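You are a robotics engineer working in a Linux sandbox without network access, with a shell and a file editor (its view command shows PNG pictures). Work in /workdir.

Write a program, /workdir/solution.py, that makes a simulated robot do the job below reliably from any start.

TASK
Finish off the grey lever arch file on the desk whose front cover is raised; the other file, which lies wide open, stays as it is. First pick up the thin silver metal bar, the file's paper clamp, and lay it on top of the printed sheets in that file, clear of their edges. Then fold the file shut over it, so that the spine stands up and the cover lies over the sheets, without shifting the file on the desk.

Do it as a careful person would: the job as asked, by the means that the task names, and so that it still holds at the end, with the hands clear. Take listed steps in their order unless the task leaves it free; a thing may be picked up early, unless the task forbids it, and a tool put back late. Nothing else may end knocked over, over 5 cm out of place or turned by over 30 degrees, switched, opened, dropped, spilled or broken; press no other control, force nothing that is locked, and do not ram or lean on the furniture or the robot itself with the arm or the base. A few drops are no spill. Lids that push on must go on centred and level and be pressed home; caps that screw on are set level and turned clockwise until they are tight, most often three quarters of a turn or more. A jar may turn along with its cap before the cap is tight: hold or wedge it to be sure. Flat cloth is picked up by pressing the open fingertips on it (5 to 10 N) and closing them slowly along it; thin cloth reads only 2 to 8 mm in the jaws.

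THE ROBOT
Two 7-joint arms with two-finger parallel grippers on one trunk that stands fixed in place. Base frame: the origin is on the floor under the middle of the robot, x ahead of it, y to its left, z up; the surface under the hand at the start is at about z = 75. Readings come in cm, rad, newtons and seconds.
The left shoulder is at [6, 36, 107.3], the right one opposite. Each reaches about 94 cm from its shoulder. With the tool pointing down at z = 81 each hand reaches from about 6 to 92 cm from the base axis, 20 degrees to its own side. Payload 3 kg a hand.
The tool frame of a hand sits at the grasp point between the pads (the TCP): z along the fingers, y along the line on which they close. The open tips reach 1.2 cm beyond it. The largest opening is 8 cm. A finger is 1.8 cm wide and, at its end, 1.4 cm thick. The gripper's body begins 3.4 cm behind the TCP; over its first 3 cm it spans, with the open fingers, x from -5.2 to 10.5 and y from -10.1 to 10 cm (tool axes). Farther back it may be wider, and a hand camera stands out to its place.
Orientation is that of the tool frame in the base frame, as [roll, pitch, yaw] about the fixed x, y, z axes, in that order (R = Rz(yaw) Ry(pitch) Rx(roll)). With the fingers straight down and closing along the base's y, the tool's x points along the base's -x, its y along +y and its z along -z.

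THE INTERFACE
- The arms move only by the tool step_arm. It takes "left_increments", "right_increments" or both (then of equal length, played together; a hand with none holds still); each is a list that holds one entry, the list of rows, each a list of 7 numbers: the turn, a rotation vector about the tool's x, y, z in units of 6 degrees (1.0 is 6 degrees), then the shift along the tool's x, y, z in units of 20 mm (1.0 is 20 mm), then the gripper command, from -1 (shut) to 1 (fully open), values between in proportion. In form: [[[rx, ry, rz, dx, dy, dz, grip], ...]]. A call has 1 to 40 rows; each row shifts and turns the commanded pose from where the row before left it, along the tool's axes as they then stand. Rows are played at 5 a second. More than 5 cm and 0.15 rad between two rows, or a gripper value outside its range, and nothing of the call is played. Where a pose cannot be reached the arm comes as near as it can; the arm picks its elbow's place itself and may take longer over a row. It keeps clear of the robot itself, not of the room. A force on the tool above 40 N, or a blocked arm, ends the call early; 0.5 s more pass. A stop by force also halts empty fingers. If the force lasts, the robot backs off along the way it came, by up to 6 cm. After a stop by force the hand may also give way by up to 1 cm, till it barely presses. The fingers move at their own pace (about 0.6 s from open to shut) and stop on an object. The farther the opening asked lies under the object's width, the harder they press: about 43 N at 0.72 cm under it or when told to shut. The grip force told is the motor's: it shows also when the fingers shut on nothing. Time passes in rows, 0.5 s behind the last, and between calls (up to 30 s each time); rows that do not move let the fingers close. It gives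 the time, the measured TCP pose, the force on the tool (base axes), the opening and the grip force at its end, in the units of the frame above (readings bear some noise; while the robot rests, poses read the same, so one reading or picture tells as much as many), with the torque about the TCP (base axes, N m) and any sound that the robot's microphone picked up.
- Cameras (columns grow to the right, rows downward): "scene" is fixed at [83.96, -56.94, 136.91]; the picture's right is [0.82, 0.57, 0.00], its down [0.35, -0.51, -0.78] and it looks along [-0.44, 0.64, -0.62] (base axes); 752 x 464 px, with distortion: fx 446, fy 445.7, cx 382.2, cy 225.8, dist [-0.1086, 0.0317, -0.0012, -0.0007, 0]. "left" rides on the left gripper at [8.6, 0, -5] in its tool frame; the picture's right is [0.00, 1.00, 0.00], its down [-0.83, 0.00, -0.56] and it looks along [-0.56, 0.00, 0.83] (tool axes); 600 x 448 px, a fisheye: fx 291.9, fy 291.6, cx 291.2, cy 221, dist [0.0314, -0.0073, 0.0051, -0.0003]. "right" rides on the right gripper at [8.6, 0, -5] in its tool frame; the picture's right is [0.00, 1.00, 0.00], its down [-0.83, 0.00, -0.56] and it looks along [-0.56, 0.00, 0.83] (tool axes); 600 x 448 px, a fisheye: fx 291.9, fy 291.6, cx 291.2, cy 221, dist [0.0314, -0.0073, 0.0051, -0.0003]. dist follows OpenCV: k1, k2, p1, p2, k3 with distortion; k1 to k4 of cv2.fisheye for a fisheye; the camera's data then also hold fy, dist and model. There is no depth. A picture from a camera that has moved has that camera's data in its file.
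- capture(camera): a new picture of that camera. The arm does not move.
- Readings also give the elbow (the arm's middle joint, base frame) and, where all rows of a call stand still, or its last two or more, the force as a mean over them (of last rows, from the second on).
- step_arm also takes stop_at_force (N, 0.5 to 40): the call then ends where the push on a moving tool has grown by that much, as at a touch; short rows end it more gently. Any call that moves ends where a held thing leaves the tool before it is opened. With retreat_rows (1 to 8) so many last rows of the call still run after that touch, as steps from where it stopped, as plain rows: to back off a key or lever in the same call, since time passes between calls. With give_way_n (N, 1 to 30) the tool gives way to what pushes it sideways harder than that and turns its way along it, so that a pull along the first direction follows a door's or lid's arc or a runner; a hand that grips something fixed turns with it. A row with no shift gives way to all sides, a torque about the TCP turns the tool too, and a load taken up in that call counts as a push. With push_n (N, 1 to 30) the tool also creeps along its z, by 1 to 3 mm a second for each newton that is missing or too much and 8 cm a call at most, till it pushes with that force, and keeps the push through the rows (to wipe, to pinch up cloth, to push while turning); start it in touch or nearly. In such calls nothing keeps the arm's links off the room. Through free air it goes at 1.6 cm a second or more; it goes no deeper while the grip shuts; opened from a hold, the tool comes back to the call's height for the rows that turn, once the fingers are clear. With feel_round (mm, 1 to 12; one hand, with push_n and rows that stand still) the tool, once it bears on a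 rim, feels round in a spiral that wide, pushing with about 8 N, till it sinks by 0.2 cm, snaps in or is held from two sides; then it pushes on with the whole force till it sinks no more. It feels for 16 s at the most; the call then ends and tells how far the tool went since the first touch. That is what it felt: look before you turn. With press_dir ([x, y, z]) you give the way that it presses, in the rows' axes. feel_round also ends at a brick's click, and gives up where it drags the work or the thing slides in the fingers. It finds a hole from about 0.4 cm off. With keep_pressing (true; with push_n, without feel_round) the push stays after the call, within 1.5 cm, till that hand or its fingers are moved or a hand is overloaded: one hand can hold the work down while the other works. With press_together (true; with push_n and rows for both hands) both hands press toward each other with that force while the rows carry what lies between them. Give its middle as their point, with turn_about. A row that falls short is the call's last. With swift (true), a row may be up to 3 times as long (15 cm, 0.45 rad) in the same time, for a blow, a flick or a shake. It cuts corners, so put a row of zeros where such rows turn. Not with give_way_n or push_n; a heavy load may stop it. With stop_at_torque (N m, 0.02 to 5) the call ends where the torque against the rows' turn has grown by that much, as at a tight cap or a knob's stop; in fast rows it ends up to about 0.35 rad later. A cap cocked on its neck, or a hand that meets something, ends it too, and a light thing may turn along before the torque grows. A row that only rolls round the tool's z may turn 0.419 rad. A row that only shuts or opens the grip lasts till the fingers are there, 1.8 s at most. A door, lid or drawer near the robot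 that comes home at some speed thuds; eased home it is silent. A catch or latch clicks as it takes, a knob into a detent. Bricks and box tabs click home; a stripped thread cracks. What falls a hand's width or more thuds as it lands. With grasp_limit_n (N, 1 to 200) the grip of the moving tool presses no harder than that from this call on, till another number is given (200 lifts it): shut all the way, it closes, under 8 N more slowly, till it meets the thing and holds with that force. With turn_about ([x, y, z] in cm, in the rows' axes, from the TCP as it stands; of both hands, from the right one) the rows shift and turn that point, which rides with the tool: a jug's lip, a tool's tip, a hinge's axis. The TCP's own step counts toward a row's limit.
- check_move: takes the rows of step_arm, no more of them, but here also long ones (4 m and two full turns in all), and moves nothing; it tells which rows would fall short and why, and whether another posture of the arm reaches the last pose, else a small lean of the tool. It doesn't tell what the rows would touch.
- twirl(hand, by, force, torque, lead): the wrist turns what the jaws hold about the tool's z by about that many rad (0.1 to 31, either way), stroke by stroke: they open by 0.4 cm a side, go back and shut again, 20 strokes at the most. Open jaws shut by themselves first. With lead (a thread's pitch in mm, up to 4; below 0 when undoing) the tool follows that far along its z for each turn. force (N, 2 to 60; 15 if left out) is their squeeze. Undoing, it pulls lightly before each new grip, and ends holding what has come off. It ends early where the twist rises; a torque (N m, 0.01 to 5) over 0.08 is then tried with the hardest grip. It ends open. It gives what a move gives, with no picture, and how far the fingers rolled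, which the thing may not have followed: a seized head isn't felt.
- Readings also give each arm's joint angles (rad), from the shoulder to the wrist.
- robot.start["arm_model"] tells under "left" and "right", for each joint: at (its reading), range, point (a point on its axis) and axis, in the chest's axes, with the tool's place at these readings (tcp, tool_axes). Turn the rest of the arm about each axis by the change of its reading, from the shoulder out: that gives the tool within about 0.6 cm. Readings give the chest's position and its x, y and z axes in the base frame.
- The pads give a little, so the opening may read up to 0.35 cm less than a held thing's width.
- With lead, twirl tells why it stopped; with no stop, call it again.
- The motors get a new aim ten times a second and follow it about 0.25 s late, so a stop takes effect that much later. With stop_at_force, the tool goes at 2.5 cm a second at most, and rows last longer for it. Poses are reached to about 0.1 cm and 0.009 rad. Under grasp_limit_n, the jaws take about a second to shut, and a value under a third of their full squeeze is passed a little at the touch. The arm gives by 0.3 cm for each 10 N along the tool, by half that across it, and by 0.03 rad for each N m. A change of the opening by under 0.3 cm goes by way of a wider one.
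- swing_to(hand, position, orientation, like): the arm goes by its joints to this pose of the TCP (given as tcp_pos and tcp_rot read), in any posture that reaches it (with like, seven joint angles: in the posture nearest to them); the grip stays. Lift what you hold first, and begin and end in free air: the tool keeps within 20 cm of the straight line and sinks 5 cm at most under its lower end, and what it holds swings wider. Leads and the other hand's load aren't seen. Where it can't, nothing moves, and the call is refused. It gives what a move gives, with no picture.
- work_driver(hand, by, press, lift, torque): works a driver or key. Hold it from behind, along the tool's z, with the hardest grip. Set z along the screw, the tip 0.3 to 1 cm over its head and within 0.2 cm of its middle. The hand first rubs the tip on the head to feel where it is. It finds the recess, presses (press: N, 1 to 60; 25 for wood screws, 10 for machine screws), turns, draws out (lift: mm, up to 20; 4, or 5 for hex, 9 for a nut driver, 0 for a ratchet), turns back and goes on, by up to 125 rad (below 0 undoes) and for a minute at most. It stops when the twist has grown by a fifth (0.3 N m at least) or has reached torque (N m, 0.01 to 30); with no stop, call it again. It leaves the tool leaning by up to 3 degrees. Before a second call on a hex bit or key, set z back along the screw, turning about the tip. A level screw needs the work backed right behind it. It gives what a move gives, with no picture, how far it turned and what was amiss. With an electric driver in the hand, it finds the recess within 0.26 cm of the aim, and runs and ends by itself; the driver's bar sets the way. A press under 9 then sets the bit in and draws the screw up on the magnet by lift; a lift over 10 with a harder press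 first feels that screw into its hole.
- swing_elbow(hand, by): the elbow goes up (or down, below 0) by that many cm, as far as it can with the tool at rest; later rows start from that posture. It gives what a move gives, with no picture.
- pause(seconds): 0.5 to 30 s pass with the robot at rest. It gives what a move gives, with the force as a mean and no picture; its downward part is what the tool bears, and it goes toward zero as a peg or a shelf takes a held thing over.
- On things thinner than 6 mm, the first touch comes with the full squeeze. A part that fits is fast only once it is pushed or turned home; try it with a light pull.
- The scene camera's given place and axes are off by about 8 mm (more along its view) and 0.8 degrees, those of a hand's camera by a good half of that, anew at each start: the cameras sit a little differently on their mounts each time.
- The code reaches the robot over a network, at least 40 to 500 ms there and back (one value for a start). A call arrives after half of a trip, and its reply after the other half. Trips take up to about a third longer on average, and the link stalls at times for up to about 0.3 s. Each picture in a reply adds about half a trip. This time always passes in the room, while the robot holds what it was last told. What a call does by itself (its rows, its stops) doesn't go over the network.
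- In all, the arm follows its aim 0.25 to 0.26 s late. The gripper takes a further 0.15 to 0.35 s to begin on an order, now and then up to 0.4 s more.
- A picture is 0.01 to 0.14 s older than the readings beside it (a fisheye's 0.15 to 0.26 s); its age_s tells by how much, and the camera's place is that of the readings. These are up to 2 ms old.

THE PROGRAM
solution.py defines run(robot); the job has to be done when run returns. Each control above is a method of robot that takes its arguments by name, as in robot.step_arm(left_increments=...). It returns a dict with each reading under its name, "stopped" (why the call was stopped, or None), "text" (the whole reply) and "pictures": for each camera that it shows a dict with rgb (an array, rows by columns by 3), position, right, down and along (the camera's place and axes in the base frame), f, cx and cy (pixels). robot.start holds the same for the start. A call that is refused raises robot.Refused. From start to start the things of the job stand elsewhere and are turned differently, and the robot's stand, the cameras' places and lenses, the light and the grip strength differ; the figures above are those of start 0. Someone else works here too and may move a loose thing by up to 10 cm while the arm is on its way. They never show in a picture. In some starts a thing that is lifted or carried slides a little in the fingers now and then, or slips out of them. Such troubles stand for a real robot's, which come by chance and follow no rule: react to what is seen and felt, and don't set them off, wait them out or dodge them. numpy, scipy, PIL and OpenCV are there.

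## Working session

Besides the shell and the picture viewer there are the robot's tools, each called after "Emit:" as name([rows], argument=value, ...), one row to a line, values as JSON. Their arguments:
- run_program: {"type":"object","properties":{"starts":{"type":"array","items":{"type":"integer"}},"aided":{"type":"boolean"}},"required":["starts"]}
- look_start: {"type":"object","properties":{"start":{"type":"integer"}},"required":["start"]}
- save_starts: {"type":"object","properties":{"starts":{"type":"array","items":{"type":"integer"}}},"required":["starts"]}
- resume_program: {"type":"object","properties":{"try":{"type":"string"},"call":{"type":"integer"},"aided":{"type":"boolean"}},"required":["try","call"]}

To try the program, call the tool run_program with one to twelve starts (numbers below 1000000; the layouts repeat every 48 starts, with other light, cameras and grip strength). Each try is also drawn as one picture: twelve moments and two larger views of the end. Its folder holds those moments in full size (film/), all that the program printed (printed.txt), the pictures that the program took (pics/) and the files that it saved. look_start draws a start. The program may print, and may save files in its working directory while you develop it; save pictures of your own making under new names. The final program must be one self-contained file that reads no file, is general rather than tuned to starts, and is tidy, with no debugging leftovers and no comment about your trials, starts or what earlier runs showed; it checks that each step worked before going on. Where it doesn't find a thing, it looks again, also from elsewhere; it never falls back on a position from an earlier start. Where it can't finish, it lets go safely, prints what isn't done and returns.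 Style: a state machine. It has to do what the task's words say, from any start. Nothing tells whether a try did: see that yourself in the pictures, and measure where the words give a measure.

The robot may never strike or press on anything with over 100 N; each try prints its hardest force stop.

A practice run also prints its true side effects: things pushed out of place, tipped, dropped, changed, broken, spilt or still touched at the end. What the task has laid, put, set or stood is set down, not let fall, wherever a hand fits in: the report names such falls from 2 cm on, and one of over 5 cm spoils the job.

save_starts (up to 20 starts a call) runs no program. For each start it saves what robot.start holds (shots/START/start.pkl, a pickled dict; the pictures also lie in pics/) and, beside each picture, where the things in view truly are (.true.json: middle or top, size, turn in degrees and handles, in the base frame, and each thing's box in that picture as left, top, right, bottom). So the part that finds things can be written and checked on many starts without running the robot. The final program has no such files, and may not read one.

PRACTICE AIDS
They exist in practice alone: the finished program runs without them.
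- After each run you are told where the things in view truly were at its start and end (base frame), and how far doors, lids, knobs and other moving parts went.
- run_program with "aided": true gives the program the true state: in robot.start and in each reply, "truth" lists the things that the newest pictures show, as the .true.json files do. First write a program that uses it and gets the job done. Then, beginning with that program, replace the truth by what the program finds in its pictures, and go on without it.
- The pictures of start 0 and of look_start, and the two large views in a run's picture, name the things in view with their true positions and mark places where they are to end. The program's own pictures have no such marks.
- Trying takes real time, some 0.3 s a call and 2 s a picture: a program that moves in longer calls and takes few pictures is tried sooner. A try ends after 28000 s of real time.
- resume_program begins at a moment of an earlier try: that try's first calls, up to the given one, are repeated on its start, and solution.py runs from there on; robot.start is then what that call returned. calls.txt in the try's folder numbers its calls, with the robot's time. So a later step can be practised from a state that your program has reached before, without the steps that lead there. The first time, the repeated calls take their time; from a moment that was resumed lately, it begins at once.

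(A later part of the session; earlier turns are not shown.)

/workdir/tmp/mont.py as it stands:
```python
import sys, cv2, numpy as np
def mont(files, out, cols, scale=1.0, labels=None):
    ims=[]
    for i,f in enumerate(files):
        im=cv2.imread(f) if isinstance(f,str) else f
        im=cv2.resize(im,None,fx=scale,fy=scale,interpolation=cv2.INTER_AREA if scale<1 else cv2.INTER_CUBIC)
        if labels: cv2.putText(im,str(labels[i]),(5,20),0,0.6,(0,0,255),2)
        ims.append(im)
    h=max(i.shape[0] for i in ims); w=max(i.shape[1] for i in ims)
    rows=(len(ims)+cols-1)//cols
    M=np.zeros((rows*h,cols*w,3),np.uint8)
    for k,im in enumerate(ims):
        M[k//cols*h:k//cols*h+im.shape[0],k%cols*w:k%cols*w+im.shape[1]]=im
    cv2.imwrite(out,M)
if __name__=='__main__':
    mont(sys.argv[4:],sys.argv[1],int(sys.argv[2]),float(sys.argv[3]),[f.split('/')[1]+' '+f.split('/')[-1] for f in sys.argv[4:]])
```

View /workdir/tmp/m1.png

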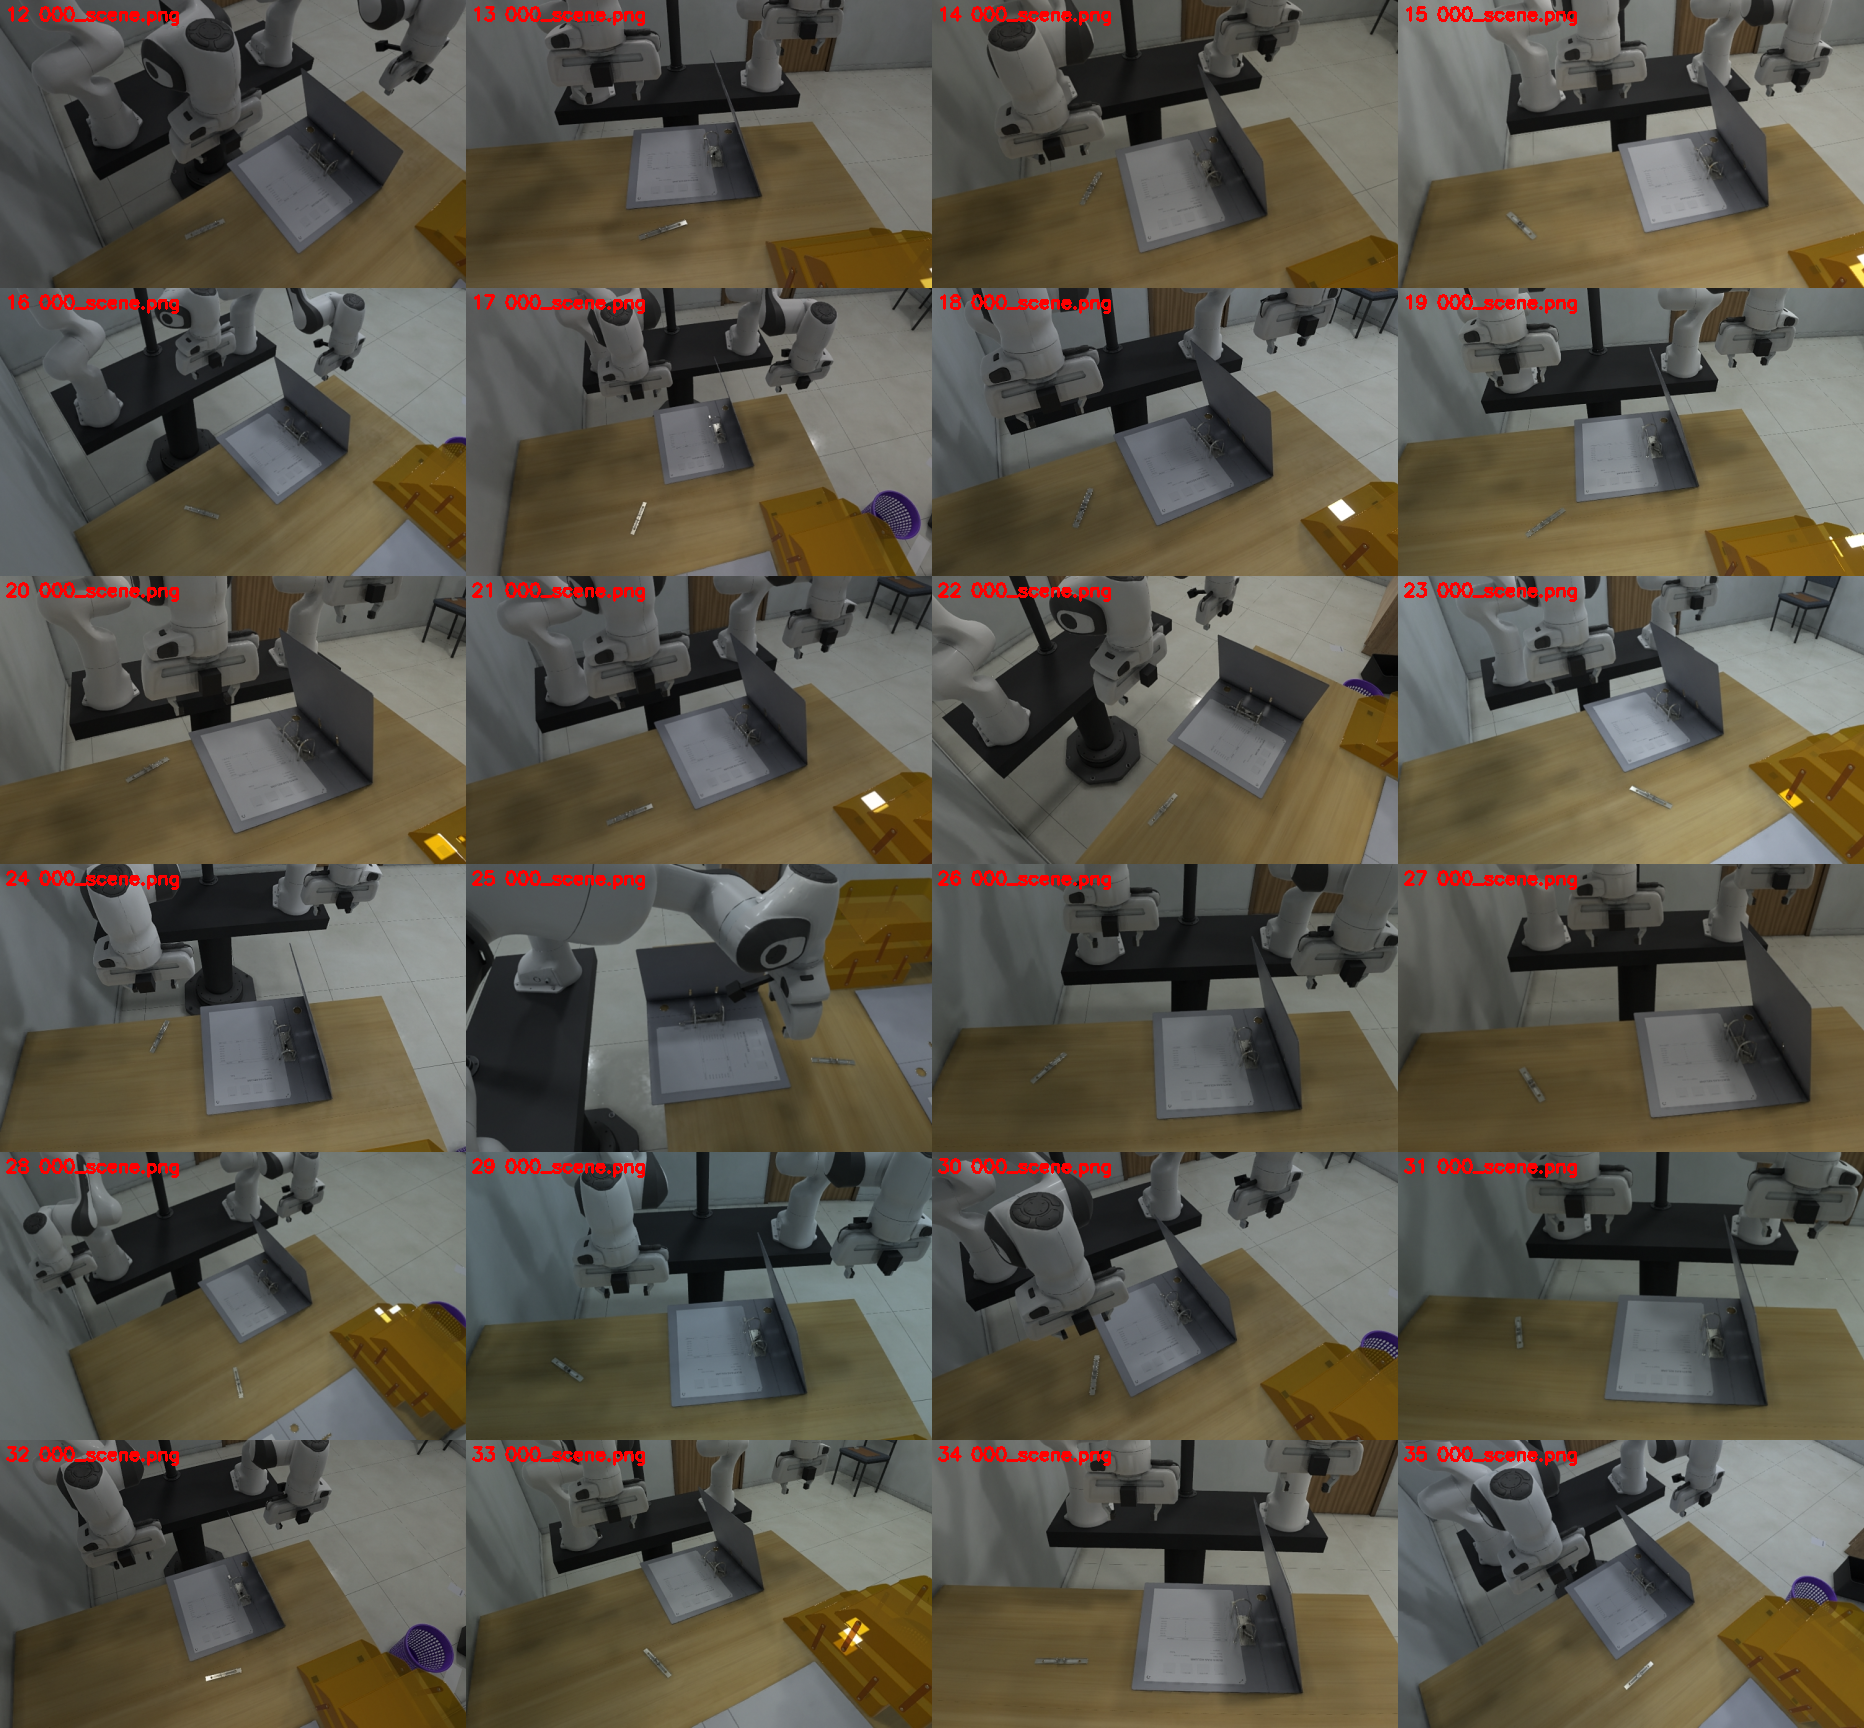

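View /workdir/tmp/m2.png

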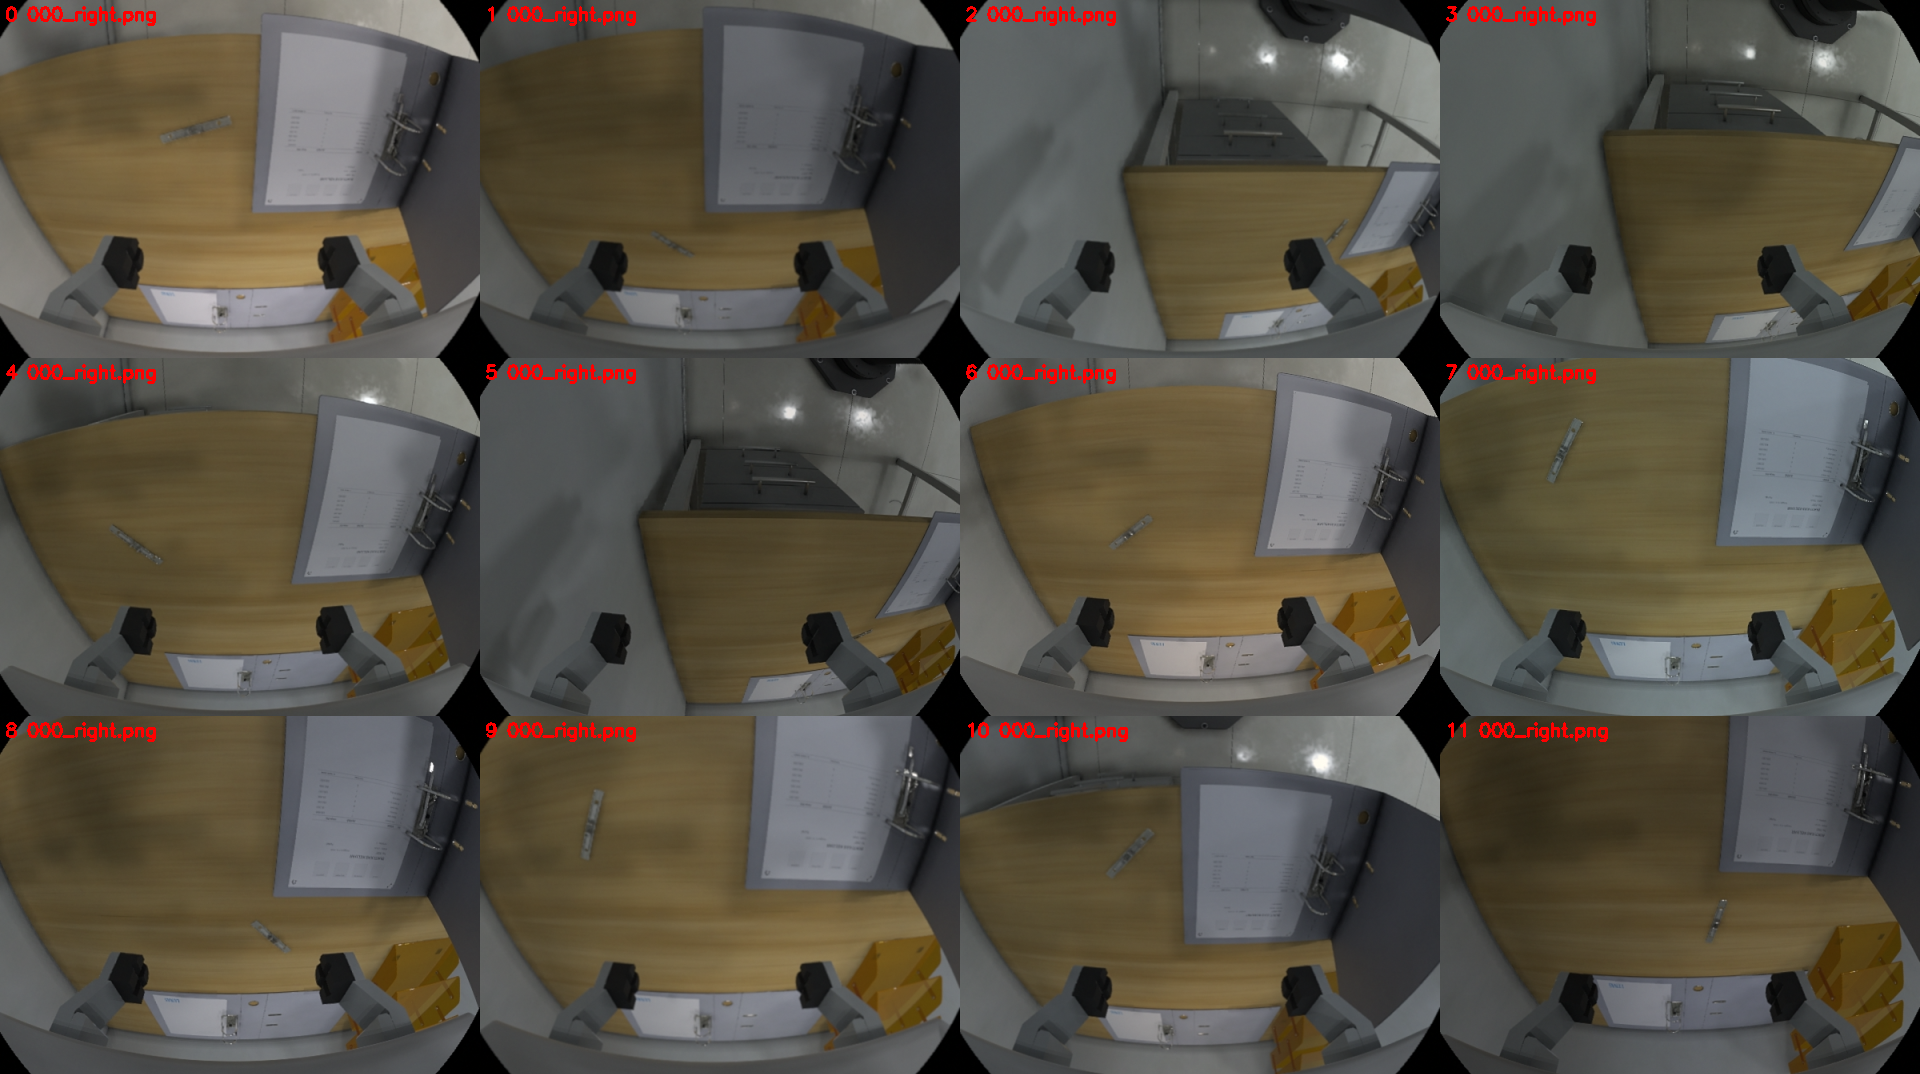

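```bash
cd /workdir; python - <<'E'
import cv2,sys
sys.path.insert(0,'tmp')
from mont import mont
a=cv2.imread('shots/0/pics/000_scene.png')[90:410,330:640]
b=cv2.imread('shots/25/pics/000_scene.png')[120:440,270:640]
c=cv2.imread('shots/34/pics/000_scene.png')[100:420,300:640]
d=cv2.imread('shots/9/pics/000_right.png')[0:320,100:470]
mont([cv2.convertScaleAbs(x,alpha=1.6) for x in (a,b,c,d)],'tmp/m1.png',2,2.5)
E
cat shots/25/pics/000_scene.true.json | python -c "
import json,sys
for t in json.load(sys.stdin)['things']: print(t)" | grep -v cash; grep -h -o '{"name": "three-tier[^}]*}' shots/*/pics/*.true.json | head -3;  grep -h -o '{"name": "voucher file [a-z]* eyelet[^}]*}' shots/*/pics/*.true.json | head -3
```

```text
{'name': 'paper compressor bar', 'centre': [83.3, -11.1, 75.2], 'size': [1.5, 11.8, 0.5], 'yaw': -103.0, 'tilt': 0, 'foot_top_z': [75.0, 75.5], 'box': [557, 311, 628, 326]}
{'name': 'voucher file posts', 'top': [52.0, -3.8, 75.3], 'size': [22.0, 31.0], 'yaw': -90.0}
{'name': 'voucher file spine', 'centre': [52.4, 14.6, 75.1], 'handles': [[34.9, 14.6, 75.1]], 'moves': 'turns', 'axis': [1.0, 0.0, 0.0], 'pivot': [52.0, 11.1, 75.1], 'now': 0.0, 'shut_open': [90.0, 0.0], 'box': [291, 204, 479, 249]}
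{'name': 'voucher file cover', 'centre': [52.0, 13.7, 88.7], 'handles': [[52.0, 9.4, 101.6]], 'moves': 'turns', 'axis': [1.0, 0.0, 0.0], 'pivot': [52.0, 18.1, 75.1], 'now': 108.0, 'shut_open': [101.0, 0.0], 'box': [273, 127, 482, 221]}
{'name': 'voucher file', 'centre': [52.0, -3.1, 77.6], 'size': [28.1, 35.0, 5.3], 'yaw': -90.0, 'tilt': 0, 'foot_top_z': [75.0, 80.3], 'box': [293, 229, 524, 389]}
{'name': 'compressor bar near jaw', 'centre': [82.3, -10.9, 75.6], 'moves': 'slides', 'axis': [-0.97, 0.23, 0.0], 'now': 0.06, 'shut_open': [0.0, -0.2], 'box': [570, 312, 590, 320]}
{'name': 'compressor bar far jaw', 'centre': [84.3, -11.4, 75.6], 'moves': 'slides', 'axis': [0.97, -0.23, 0.0], 'now': 0.06, 'shut_open': [0.0, -0.2], 'box': [596, 313, 616, 322]}
{'name': 'voucher file arches', 'centre': [52.0, 8.6, 78.7], 'moves': 'turns', 'axis': [-1.0, 0.0, 0.0], 'pivot': [52.0, 9.8, 75.6], 'now': -0.0, 'shut_open': [0.0, 25.0], 'box': [365, 222, 417, 250]}
{'name': 'voucher file lever', 'centre': [48.9, 7.1, 76.8], 'handles': [[44.1, 6.3, 76.9]], 'moves': 'turns', 'axis': [0.0, 1.0, 0.0], 'pivot': [53.9, 7.0, 76.8], 'now': -0.0, 'shut_open': [0.0, 68.0], 'box': [343, 244, 404, 260]}
{"name": "three-tier letter tray", "centre": [96.8, 22.9, 78.4], "size": [25.8, 35.8, 6.9], "yaw": -91.0, "tilt": 0, "foot_top_z": [75.0, 81.9], "box": [226, 243, 420, 394]}
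{"name": "three-tier letter tray", "centre": [96.8, 22.9, 78.4], "size": [25.8, 35.8, 6.9], "yaw": -91.0, "tilt": 0, "foot_top_z": [75.0, 81.9], "box": [430, 273, 578, 396]}
{"name": "three-tier letter tray", "centre": [96.8, 22.9, 78.4], "size": [25.8, 35.8, 6.9], "yaw": -91.0, "tilt": 0, "foot_top_z": [75.0, 81.9], "box": [476, 357, 698, 477]}
{"name": "voucher file lower eyelet spring", "centre": [51.8, 16.9, 78.9], "moves": "slides", "axis": [-1.0, 0.0, 0.0], "now": 0.0, "shut_open": [0.0, 0.2]}
{"name": "voucher file lower eyelet spring", "centre": [51.8, 16.9, 78.9], "moves": "slides", "axis": [-1.0, 0.0, 0.0], "now": 0.0, "shut_open": [0.0, 0.2], "box": [512, -26, 576, 65]}
{"name": "voucher file lower eyelet spring", "centre": [51.8, 16.9, 78.9], "moves": "slides", "axis": [-1.0, 0.0, 0.0], "now": 0.0, "shut_open": [0.0, 0.2]}
```

View /workdir/tmp/m1.png

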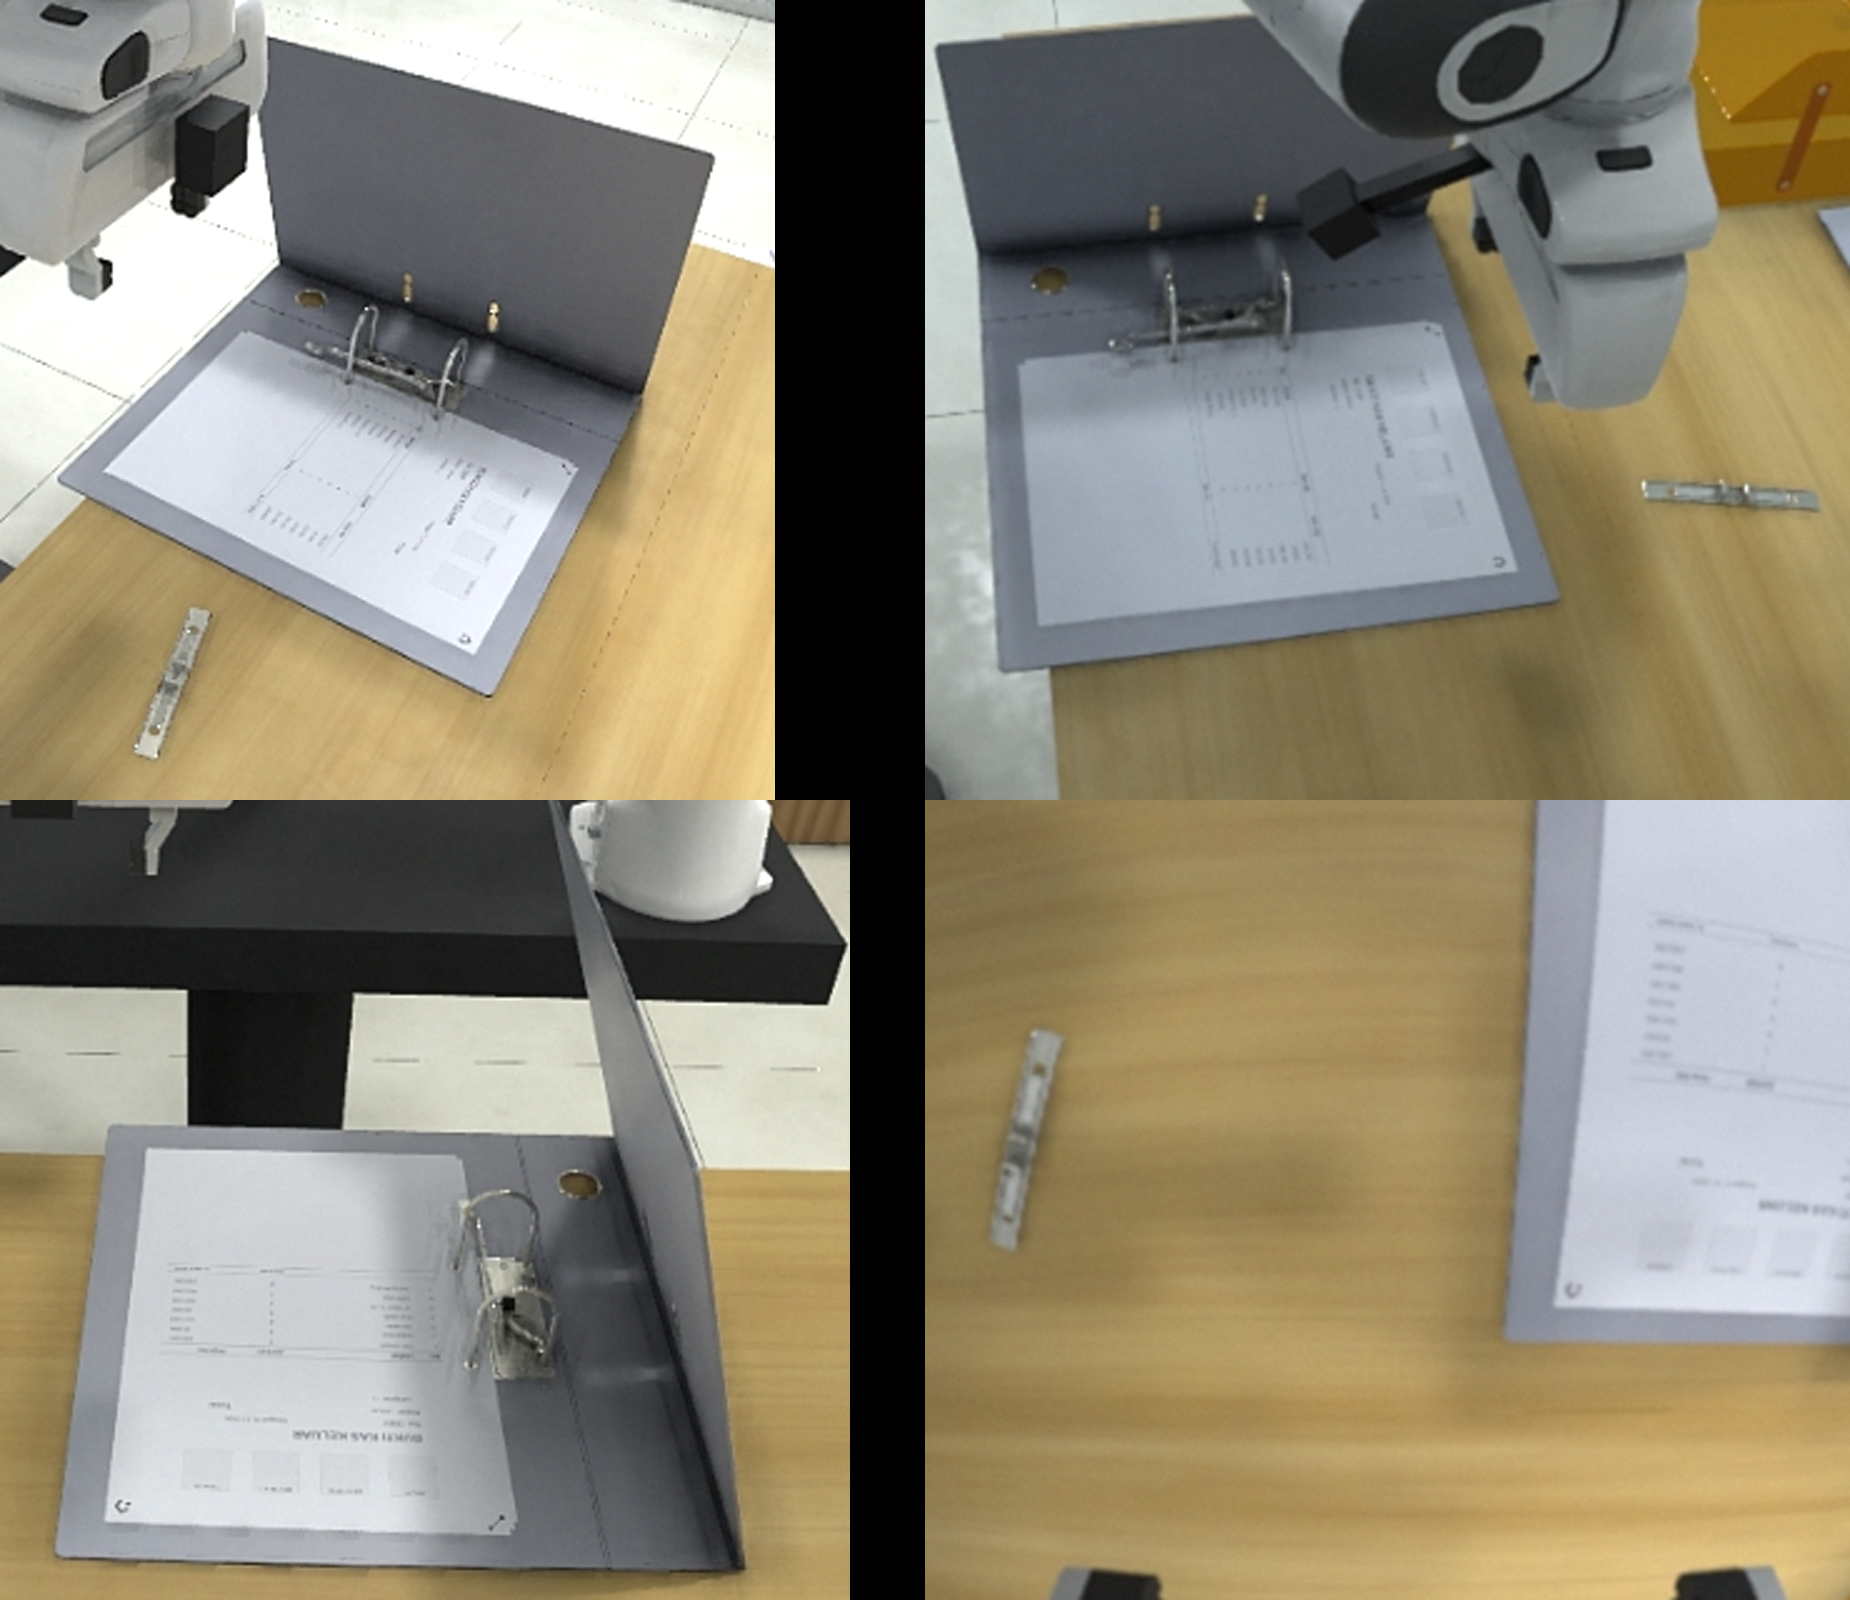

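```bash
cd /workdir; mkdir -p dev; cat > dev/lib.py <<'E'
import numpy as np, cv2, json, pickle
from scipy.spatial.transform import Rotation as Rot

def unit(v):
    v=np.asarray(v,float); return v/np.linalg.norm(v)
def rotv(v): return Rot.from_rotvec(v).as_matrix()
DOWN=np.diag([-1.,1.,-1.])
def down(yaw=0.): return rotv([0,0,yaw])@DOWN

class Arm:
    def __init__(s,robot,side):
        s.robot=robot; s.side=side; s.grip=1.0; s.take(robot.start)
    def take(s,r):
        s.r=r
        s.p=np.array(r[s.side+'_tcp_pos'],float)
        s.R=Rot.from_euler('xyz',r[s.side+'_tcp_rot']).as_matrix()
        s.w=r[s.side+'_gripper_width']; s.f=np.array(r[s.side+'_force'])
        return r
    def rows(s,poses,step=3.0,turn=0.12):
        p,R=s.p,s.R; out=[]
        for q,Q in poses:
            q=np.asarray(q,float)
            w=Rot.from_matrix(R.T@Q).as_rotvec()
            n=max(1,int(np.ceil(max(np.linalg.norm(q-p)/step,np.linalg.norm(w)/turn))))
            d=(q-p)/n
            for k in range(n):
                out.append([*(np.degrees(w/n)/6),*(R.T@d/2),s.grip])
                R=R@rotv(w/n)
            p=q
        return [[float(x) for x in r] for r in out]
    def play(s,rows,**kw):
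        for i in range(0,len(rows),40):
            r=s.take(s.robot.step_arm(**{s.side+'_increments':[rows[i:i+40]]},**kw))
            if r['stopped']: break
        return r
    def go(s,p,R=None,step=3.0,turn=0.12,**kw):
        return s.play(s.rows([(p,s.R if R is None else R)],step,turn),**kw)
    def jaws(s,width,n=3,**kw):
        s.grip=float(np.clip(width/4-1,-1,1))
        return s.play([[0,0,0,0,0,0,s.grip]]*n,**kw)
    def say(s,tag=''):
        print(tag,'t',s.r['time'],'p',s.p,'rot',s.r[s.side+'_tcp_rot'],'w',s.w,'f',s.f,'stop',s.r['stopped'])

def truth(r,name):
    for t in r.get('truth',[]) if not isinstance(r.get('truth'),dict) else r['truth']['things']:
        if t['name']==name: return t
E
cat > dev/e1.py <<'E'
def run(robot):
    print(robot.start.keys()); print(str(robot.start['truth'])[:300])
    A=Arm(robot,'right')
    b=truth(robot.start,'paper compressor bar'); c=np.array(b['centre']); yaw=np.radians(b['yaw'])
    ax=np.array([-np.sin(yaw),np.cos(yaw),0])
    if ax[0]<0: ax=-ax
    R=down(np.arctan2(ax[1],ax[0]))
    r=robot.check_move(right_increments=[A.rows([([95,-10,80],DOWN)])]); print(r.keys(), r['text'])
    r=robot.check_move(right_increments=[A.rows([([*c[:2],85],R)])]); print(r['text'])
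    r=A.go([*c[:2],85],R); print(r['text']); print(r['pictures'].keys())
    r=robot.capture(camera='right'); print(r['text'], r.keys())
    A.go([*c[:2],79],R); A.say()
    robot.capture(camera='right')
    A.jaws(4); A.say()
    r=A.go([*c[:2],75.5],R,step=0.3,stop_at_force=3); print(r['text'])
    robot.capture(camera='right')
    A.go(A.p+[0,0,0.1]); A.say()
    r=A.jaws(0,4); print(r['text'])
    robot.capture(camera='right')
    A.go(A.p+[0,0,2],step=1); A.say()
    r=robot.capture(camera='right'); print(truth(r,'paper compressor bar'))
    g=truth(robot.start,'voucher file posts')['top']
    A.go([g[0],g[1]-1,A.p[2]],DOWN,step=2); A.say()
    r=robot.capture(camera='right'); print(truth(r,'paper compressor bar'))
    r=A.go([g[0],g[1]-1,75.5],DOWN,step=0.3,stop_at_force=3); print(r['text'])
    A.jaws(3.5); A.say()
    A.go(A.p+[0,0,6]); A.say()
    r=robot.capture(camera='right'); print(truth(r,'paper compressor bar'))
    A.go(A.p+[8,-5,10]); A.say()
    r=robot.capture(camera='right'); print(truth(r,'paper compressor bar'))
    r=robot.capture(camera='scene')
E
cat dev/lib.py dev/e1.py > solution.py
```

```text
(no output)
```

Emit:
run_program(starts=[0], aided=true)

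```text
start 0: the program ran to its end; ended at 26 s after 23 calls; force stops 0; side effects: compressor bar was dragged, not carried; picture: runs/003_start0/film.png
truly, at the start (base frame, cm): paper compressor bar middle [61.9, -21.9, 75.2], turned 15.0 degrees; voucher file posts top [62.0, 1.2, 75.3], turned -90.0 degrees; voucher file spine middle [62.4, 19.6, 75.1], turned to 0.0 degrees (shut 90.0, open 0.0); voucher file cover middle [62.0, 18.7, 88.7], turned to 108.0 degrees (shut 101.0, open 0.0); compressor bar far jaw middle [61.6, -20.9, 75.6], slid to 0.06 (shut 0.0, open -0.2); compressor bar near jaw middle [62.2, -22.9, 75.6], slid to 0.06 (shut 0.0, open -0.2); cash voucher middle [62.5, 2.0, 75.4], its own corners [[47.9, 11.7, 75.3], [47.6, -9.3, 75.3], [77.3, -9.7, 75.3], [77.6, 11.3, 75.3]], 100% lying open; cash voucher middle [61.9, 2.2, 75.3], its own corners [[47.0, 11.7, 75.3], [47.1, -9.3, 75.3], [76.8, -9.2, 75.3], [76.7, 11.8, 75.3]], 100% lying open; cash voucher middle [62.2, 2.3, 75.3], its own corners [[47.5, 12.0, 75.3], [47.2, -9.0, 75.3], [76.9, -9.4, 75.3], [77.2, 11.6, 75.3]], 100% lying open; voucher file middle [62.0, 1.9, 77.6], turned -90.0 degrees; voucher file arches middle [62.0, 13.6, 78.7], turned to -0.0 degrees (shut 0.0, open 25.0); voucher file lever middle [58.9, 12.1, 76.8], turned to -0.0 degrees (shut 0.0, open 68.0)
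truly, at the end (base frame, cm): paper compressor bar middle [59.3, -29.4, 75.2], turned 14.0 degrees; voucher file posts top [62.0, 1.2, 75.3], turned -90.0 degrees; voucher file spine middle [62.4, 19.6, 75.1], turned to 0.0 degrees (shut 90.0, open 0.0); cash voucher middle [62.6, 2.1, 75.4], its own corners [[47.9, 11.8, 75.3], [47.6, -9.2, 75.3], [77.3, -9.6, 75.3], [77.6, 11.4, 75.3]], 100% lying open; cash voucher middle [62.2, 2.3, 75.3], its own corners [[47.6, 12.1, 75.3], [47.2, -8.9, 75.3], [76.9, -9.4, 75.3], [77.3, 11.6, 75.3]], 100% lying open; cash voucher middle [61.9, 2.3, 75.3], its own corners [[47.1, 11.7, 75.3], [47.1, -9.3, 75.3], [76.8, -9.2, 75.3], [76.8, 11.8, 75.3]], 100% lying open; voucher file middle [62.0, 1.9, 77.6], turned -90.0 degrees; voucher file arches middle [62.0, 13.6, 78.7], turned to -0.0 degrees (shut 0.0, open 25.0); voucher file cover middle [62.0, 18.7, 88.7], turned to 108.0 degrees (shut 101.0, open 0.0); voucher file lever middle [58.9, 12.1, 76.8], turned to -0.0 degrees (shut 0.0, open 68.0); voucher file upper eyelet spring middle [62.2, 21.9, 78.9], slid to 0.0 (shut 0.0, open 0.2); voucher file lower eyelet spring middle [61.8, 21.9, 78.9], slid to -0.0 (shut 0.0, open 0.2); compressor bar far jaw middle [59.1, -28.3, 75.6], slid to 0.06 (shut 0.0, open -0.2); compressor bar near jaw middle [59.6, -30.4, 75.6], slid to 0.06 (shut 0.0, open -0.2)
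truly, parts that move: voucher file spine turns from 90 (shut) to 0 (open) degrees: 0 at the start, 0 to 0 on the way, 0 at the end; voucher file cover turns from 101 (shut) to 0 (open) degrees: 108 at the start, 108 to 108 on the way, 108 at the end; compressor bar far jaw slides from 0 (shut) to -2 (open) mm: 0.6 at the start, 0.6 to 0.6 on the way, 0.6 at the end; compressor bar near jaw slides from 0 (shut) to -2 (open) mm: 0.6 at the start, 0.6 to 0.6 on the way, 0.6 at the end; voucher file arches turns from 0 (shut) to 25 (open) degrees: -0 at the start, -0 to -0 on the way, -0 at the end; voucher file lever turns from 0 (shut) to 68 (open) degrees: -0 at the start, -0 to -0 on the way, -0 at the end; voucher file upper eyelet spring slides from 0 (shut) to 2 (open) mm: -0 at the start, -0 to -0 on the way, 0 at the end; voucher file lower eyelet spring slides from 0 (shut) to 2 (open) mm: 0 at the start, 0 to 0 on the way, -0 at the end
009, 2.274, 0.002, 1.086, 0.014]
left_elbow: [7.4, 35.95, 139.82]
right_tcp_pos: [61.79, -21.82, 76.35]
right_tcp_rot: [3.14, 0.002, 1.834]
right_force: [-0.2, -0.6, -0.1]
right_mean force: [0.09, 0.17, 0.11]
right_torque: [0.03, -0.01, -0.02]
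right_gripper_width: 0.01
right_grip_force: 33.1
right_joint angles: [0.323, 0.618, -0.068, 2.089, 0.087, 0.436, 1.497]
right_elbow: [29.94, -28.55, 128.28]
right joints allow a turn about the tool's z of: [1.222, -5.934]
chest position: [-0.01, 0.0, 107.3]
chest axes: [[1.0, 0.0, 0.0], [0.0, 1.0, 0.0], [0.0, 0.0, 1.0]]
 t 14.5 p [ 61.84 -21.9   78.4 ] rot [3.14, 0.002, 1.834] w 0.01 f [0.  0.4 0.1] stop None
{'name': 'paper compressor bar', 'centre': [59.3, -29.4, 75.2], 'size': [1.5, 11.8, 0.5], 'yaw': 14.0, 'tilt': 0, 'foot_top_z': [75.0, 75.5]}
 t 17.9 p [62.14  0.22 78.54] rot [-3.138, 0.0, 3.136] w 0.01 f [ 0.8  0.4 -1. ] stop None
{'name': 'paper compressor bar', 'centre': [59.3, -29.4, 75.2], 'size': [1.5, 11.8, 0.5], 'yaw': 14.0, 'tilt': 0, 'foot_top_z': [75.0, 75.5]}
time: 20.6
left_tcp_pos: [53.82, 35.25, 108.63]
left_tcp_rot: [3.141, 0.0, -3.141]
left_force: [0.2, -0.3, 0.0]
left_torque: [0.0, -0.02, 0.01]
left_gripper_width: 7.98
left_grip_force: 0.0
left_joint angles: [0.007, -0.218, 0.009, 2.274, 0.002, 1.086, 0.014]
left_elbow: [7.4, 35.95, 139.82]
right_tcp_pos: [62.0, 0.32, 76.64]
right_tcp_rot: [-3.14, 0.002, -3.14]
right_force: [-0.5, -0.2, 1.1]
right_torque: [0.0, 0.01, -0.02]
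right_gripper_width: 0.01
right_grip_force: 33.6
right_joint angles: [0.41, 0.815, 0.18, 1.696, -0.22, 0.649, 0.709]
right_elbow: [31.62, -23.2, 123.04]
right joints allow a turn about the tool's z of: [1.92, -4.712]
chest position: [-0.01, 0.0, 107.3]
chest axes: [[1.0, 0.0, 0.0], [0.0, 1.0, 0.0], [0.0, 0.0, 1.0]]
stopped in row 8 (right hand): the force on the tool changed by as much as was asked; the commanded pose now lies on the row's line, as far along as the tool got
 t 22.3 p [62.    0.32 76.66] rot [-3.14, 0.002, -3.14] w 3.5 f [-0.6  0.2  0. ] stop None
 t 23.4 p [62.04  0.23 82.4 ] rot [3.135, -0.002, -3.141] w 3.5 f [-0.1 -0.3 -0.6] stop None
{'name': 'paper compressor bar', 'centre': [59.3, -29.4, 75.2], 'size': [1.5, 11.8, 0.5], 'yaw': 14.0, 'tilt': 0, 'foot_top_z': [75.0, 75.5]}
 t 25.4 p [69.94 -4.53 92.48] rot [3.135, -0.002, -3.14] w 3.5 f [-1.1 -0.2  0.8] stop None
{'name': 'paper compressor bar', 'centre': [59.3, -29.4, 75.2], 'size': [1.5, 11.8, 0.5], 'yaw': 14.0, 'tilt': 0, 'foot_top_z': [75.0, 75.5]}
```

```bash
cd /workdir; ls runs/003_start0 runs/003_start0/pics; cat runs/003_start0/calls.txt | cut -c1-200; grep -v -E "^(left_|chest)" runs/003_start0/printed.txt | head -70 | cut -c1-600
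```

```text
runs/003_start0:
calls.txt
film
film.png
pics
printed.txt
solution.py

runs/003_start0/pics:
000_left.json
000_left.png
000_right.json
000_right.png
000_scene.json
000_scene.png
004_right.json
004_right.png
006_right.json
006_right.png
010_right.json
010_right.png
014_right.json
014_right.png
016_right.json
016_right.png
018_right.json
018_right.png
024_right.json
024_right.png
026_right.json
026_right.png
027_scene.json
027_scene.png
1 0.1 s check_move
2 0.3 s check_move
3 3.2 s step_arm
4 3.4 s capture
5 4.8 s step_arm
6 5.0 s capture
7 7.0 s step_arm
8 9.8 s step_arm
9 10.0 s capture
10 11.0 s step_arm
11 13.1 s step_arm
12 13.3 s capture
13 14.5 s step_arm
14 14.7 s capture
15 17.9 s step_arm
16 18.1 s capture
17 20.6 s step_arm
18 22.3 s step_arm
19 23.4 s step_arm
20 23.6 s capture
21 25.4 s step_arm
22 25.5 s capture
23 25.8 s capture
dict_keys(['stopped', 'text', 'time', 'left_tcp_pos', 'left_tcp_rot', 'left_force', 'left_torque', 'left_gripper_width', 'left_grip_force', 'left_joint angles', 'left_elbow', 'right_tcp_pos', 'right_tcp_rot', 'right_force', 'right_torque', 'right_gripper_width', 'right_grip_force', 'right_joint angles', 'right_elbow', 'chest position', 'chest axes', 'truth', 'pictures', 'arm_model'])
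[{'name': 'paper compressor bar', 'centre': [61.9, -21.9, 75.2], 'size': [1.5, 11.8, 0.5], 'yaw': 15.0, 'tilt': 0, 'foot_top_z': [75.0, 75.5]}, {'name': 'voucher file posts', 'top': [62.0, 1.2, 75.3], 'size': [22.0, 31.0], 'yaw': -90.0}, {'name': 'voucher file spine', 'centre': [62.4, 19.6, 75.1], '
dict_keys(['stopped', 'text', 'right hand would fall short', 'truth', 'pictures']) right hand would fall short: row 12, 13, 14, 15, 16 (row 12: the arm is stretched; short by 2.5 cm and 0.0 rad; no clear posture reaches the last pose from here)
every row is in reach
time: 3.2
right_tcp_pos: [62.03, -22.16, 85.12]
right_tcp_rot: [-3.14, -0.003, 1.827]
right_force: [-0.6, 0.8, 0.6]
right_torque: [0.01, -0.02, 0.02]
right_gripper_width: 8.02
right_grip_force: 0.1
right_joint angles: [0.325, 0.421, -0.082, 2.119, 0.066, 0.606, 1.51]
right_elbow: [25.52, -30.26, 132.9]
right joints allow a turn about the tool's z of: [1.222, -5.76]
dict_keys([])
taken dict_keys(['stopped', 'text', 'taken', 'truth', 'pictures'])
 t 4.8 p [ 61.88 -21.64  78.89] rot [-3.14, 0.003, 1.839] w 8.02 f [0.3 0.3 0.5] stop None
 t 7.0 p [ 61.89 -21.65  78.84] rot [-3.14, 0.005, 1.839] w 4.0 f [-0.4  0.  -0.2] stop None
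time: 9.8
right_tcp_pos: [61.88, -21.77, 76.24]
right_tcp_rot: [3.14, 0.002, 1.834]
right_force: [-0.1, -0.9, 0.6]
right_torque: [0.05, 0.01, -0.04]
right_gripper_width: 4.0
right_grip_force: 0.1
right_joint angles: [0.323, 0.621, -0.066, 2.084, 0.087, 0.438, 1.497]
right_elbow: [30.05, -28.53, 128.26]
right joints allow a turn about the tool's z of: [1.222, -5.934]
stopped in row 11 (right hand): the force on the tool changed by as much as was asked; the commanded pose now lies on the row's line, as far along as the tool got
 t 11.0 p [ 61.87 -21.78  76.34] rot [3.14, 0.002, 1.834] w 4.0 f [-0.1 -0.3  0.1] stop None
time: 13.1
right_tcp_pos: [61.79, -21.82, 76.35]
right_tcp_rot: [3.14, 0.002, 1.834]
right_force: [-0.2, -0.6, -0.1]
right_mean force: [0.09, 0.17, 0.11]
right_torque: [0.03, -0.01, -0.02]
right_gripper_width: 0.01
right_grip_force: 33.1
right_joint angles: [0.323, 0.618, -0.068, 2.089, 0.087, 0.436, 1.497]
right_elbow: [29.94, -28.55, 128.28]
right joints allow a turn about the tool's z of: [1.222, -5.934]
 t 14.5 p [ 61.84 -21.9   78.4 ] rot [3.14, 0.002, 1.834] w 0.01 f [0.  0.4 0.1] stop None
{'name': 'paper compressor bar', 'centre': [59.3, -29.4, 75.2], 'size': [1.5, 11.8, 0.5], 'yaw': 14.0, 'tilt': 0, 'foot_top_z': [75.0, 75.5]}
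 t 17.9 p [62.14  0.22 78.54] rot [-3.138, 0.0, 3.136] w 0.01 f [ 0.8  0.4 -1. ] stop None
{'name': 'paper compressor bar', 'centre': [59.3, -29.4, 75.2], 'size': [1.5, 11.8, 0.5], 'yaw': 14.0, 'tilt': 0, 'foot_top_z': [75.0, 75.5]}
time: 20.6
right_tcp_pos: [62.0, 0.32, 76.64]
right_tcp_rot: [-3.14, 0.002, -3.14]
right_force: [-0.5, -0.2, 1.1]
right_torque: [0.0, 0.01, -0.02]
right_gripper_width: 0.01
right_grip_force: 33.6
right_joint angles: [0.41, 0.815, 0.18, 1.696, -0.22, 0.649, 0.709]
right_elbow: [31.62, -23.2, 123.04]
right joints allow a turn about the tool's z of: [1.92, -4.712]
stopped in row 8 (right hand): the force on the tool changed by as much as was asked; the commanded pose now lies on the row's line, as far along as the tool got
 t 22.3 p [62.    0.32 76.66] rot [-3.14, 0.002, -3.14] w 3.5 f [-0.6  0.2  0. ] stop None
 t 23.4 p [62.04  0.23 82.4 ] rot [3.135, -0.002, -3.141] w 3.5 f [-0.1 -0.3 -0.6] stop None
{'name': 'paper compressor bar', 'centre': [59.3, -29.4, 75.2], 'size': [1.5, 11.8, 0.5], 'yaw': 14.0, 'tilt': 0, 'foot_top_z': [75.0, 75.5]}
 t 25.4 p [69.94 -4.53 92.48] rot [3.135, -0.002, -3.14] w 3.5 f [-1.1 -0.2  0.8] stop None
{'name': 'paper compressor bar', 'centre': [59.3, -29.4, 75.2], 'size': [1.5, 11.8, 0.5], 'yaw': 14.0, 'tilt': 0, 'foot_top_z': [75.0, 75.5]}
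```

View /workdir/runs/003_start0/film.png

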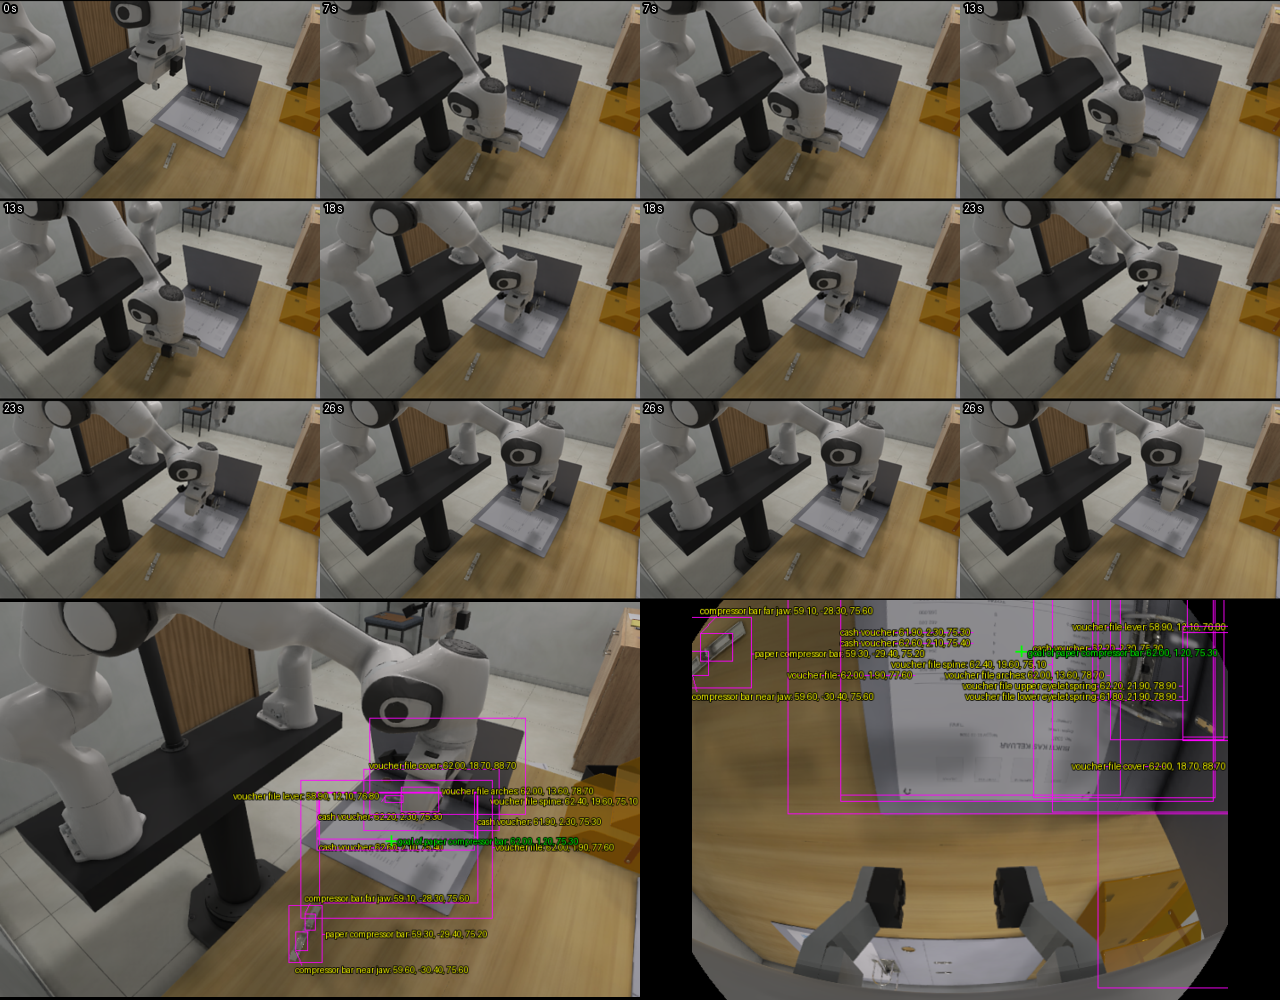

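```bash
cd /workdir; d=runs/003_start0/pics; python tmp/mont.py tmp/m1.png 2 1.4 $d/004_right.png $d/006_right.png $d/014_right.png $d/024_right.png; cat $d/004_right.json
```

```text
{"position": [59.8, -13.82, 90.25], "right": [0.9668, 0.2555, -0.0025], "down": [0.2133, -0.8015, 0.5586], "along": [0.1407, -0.5406, -0.8294], "f": 291.9, "cx": 291.2, "cy": 221.0, "fy": 291.6, "dist": [0.0314, -0.0073, 0.0051, -0.0003], "model": "fisheye", "age_s": 0.236}
```

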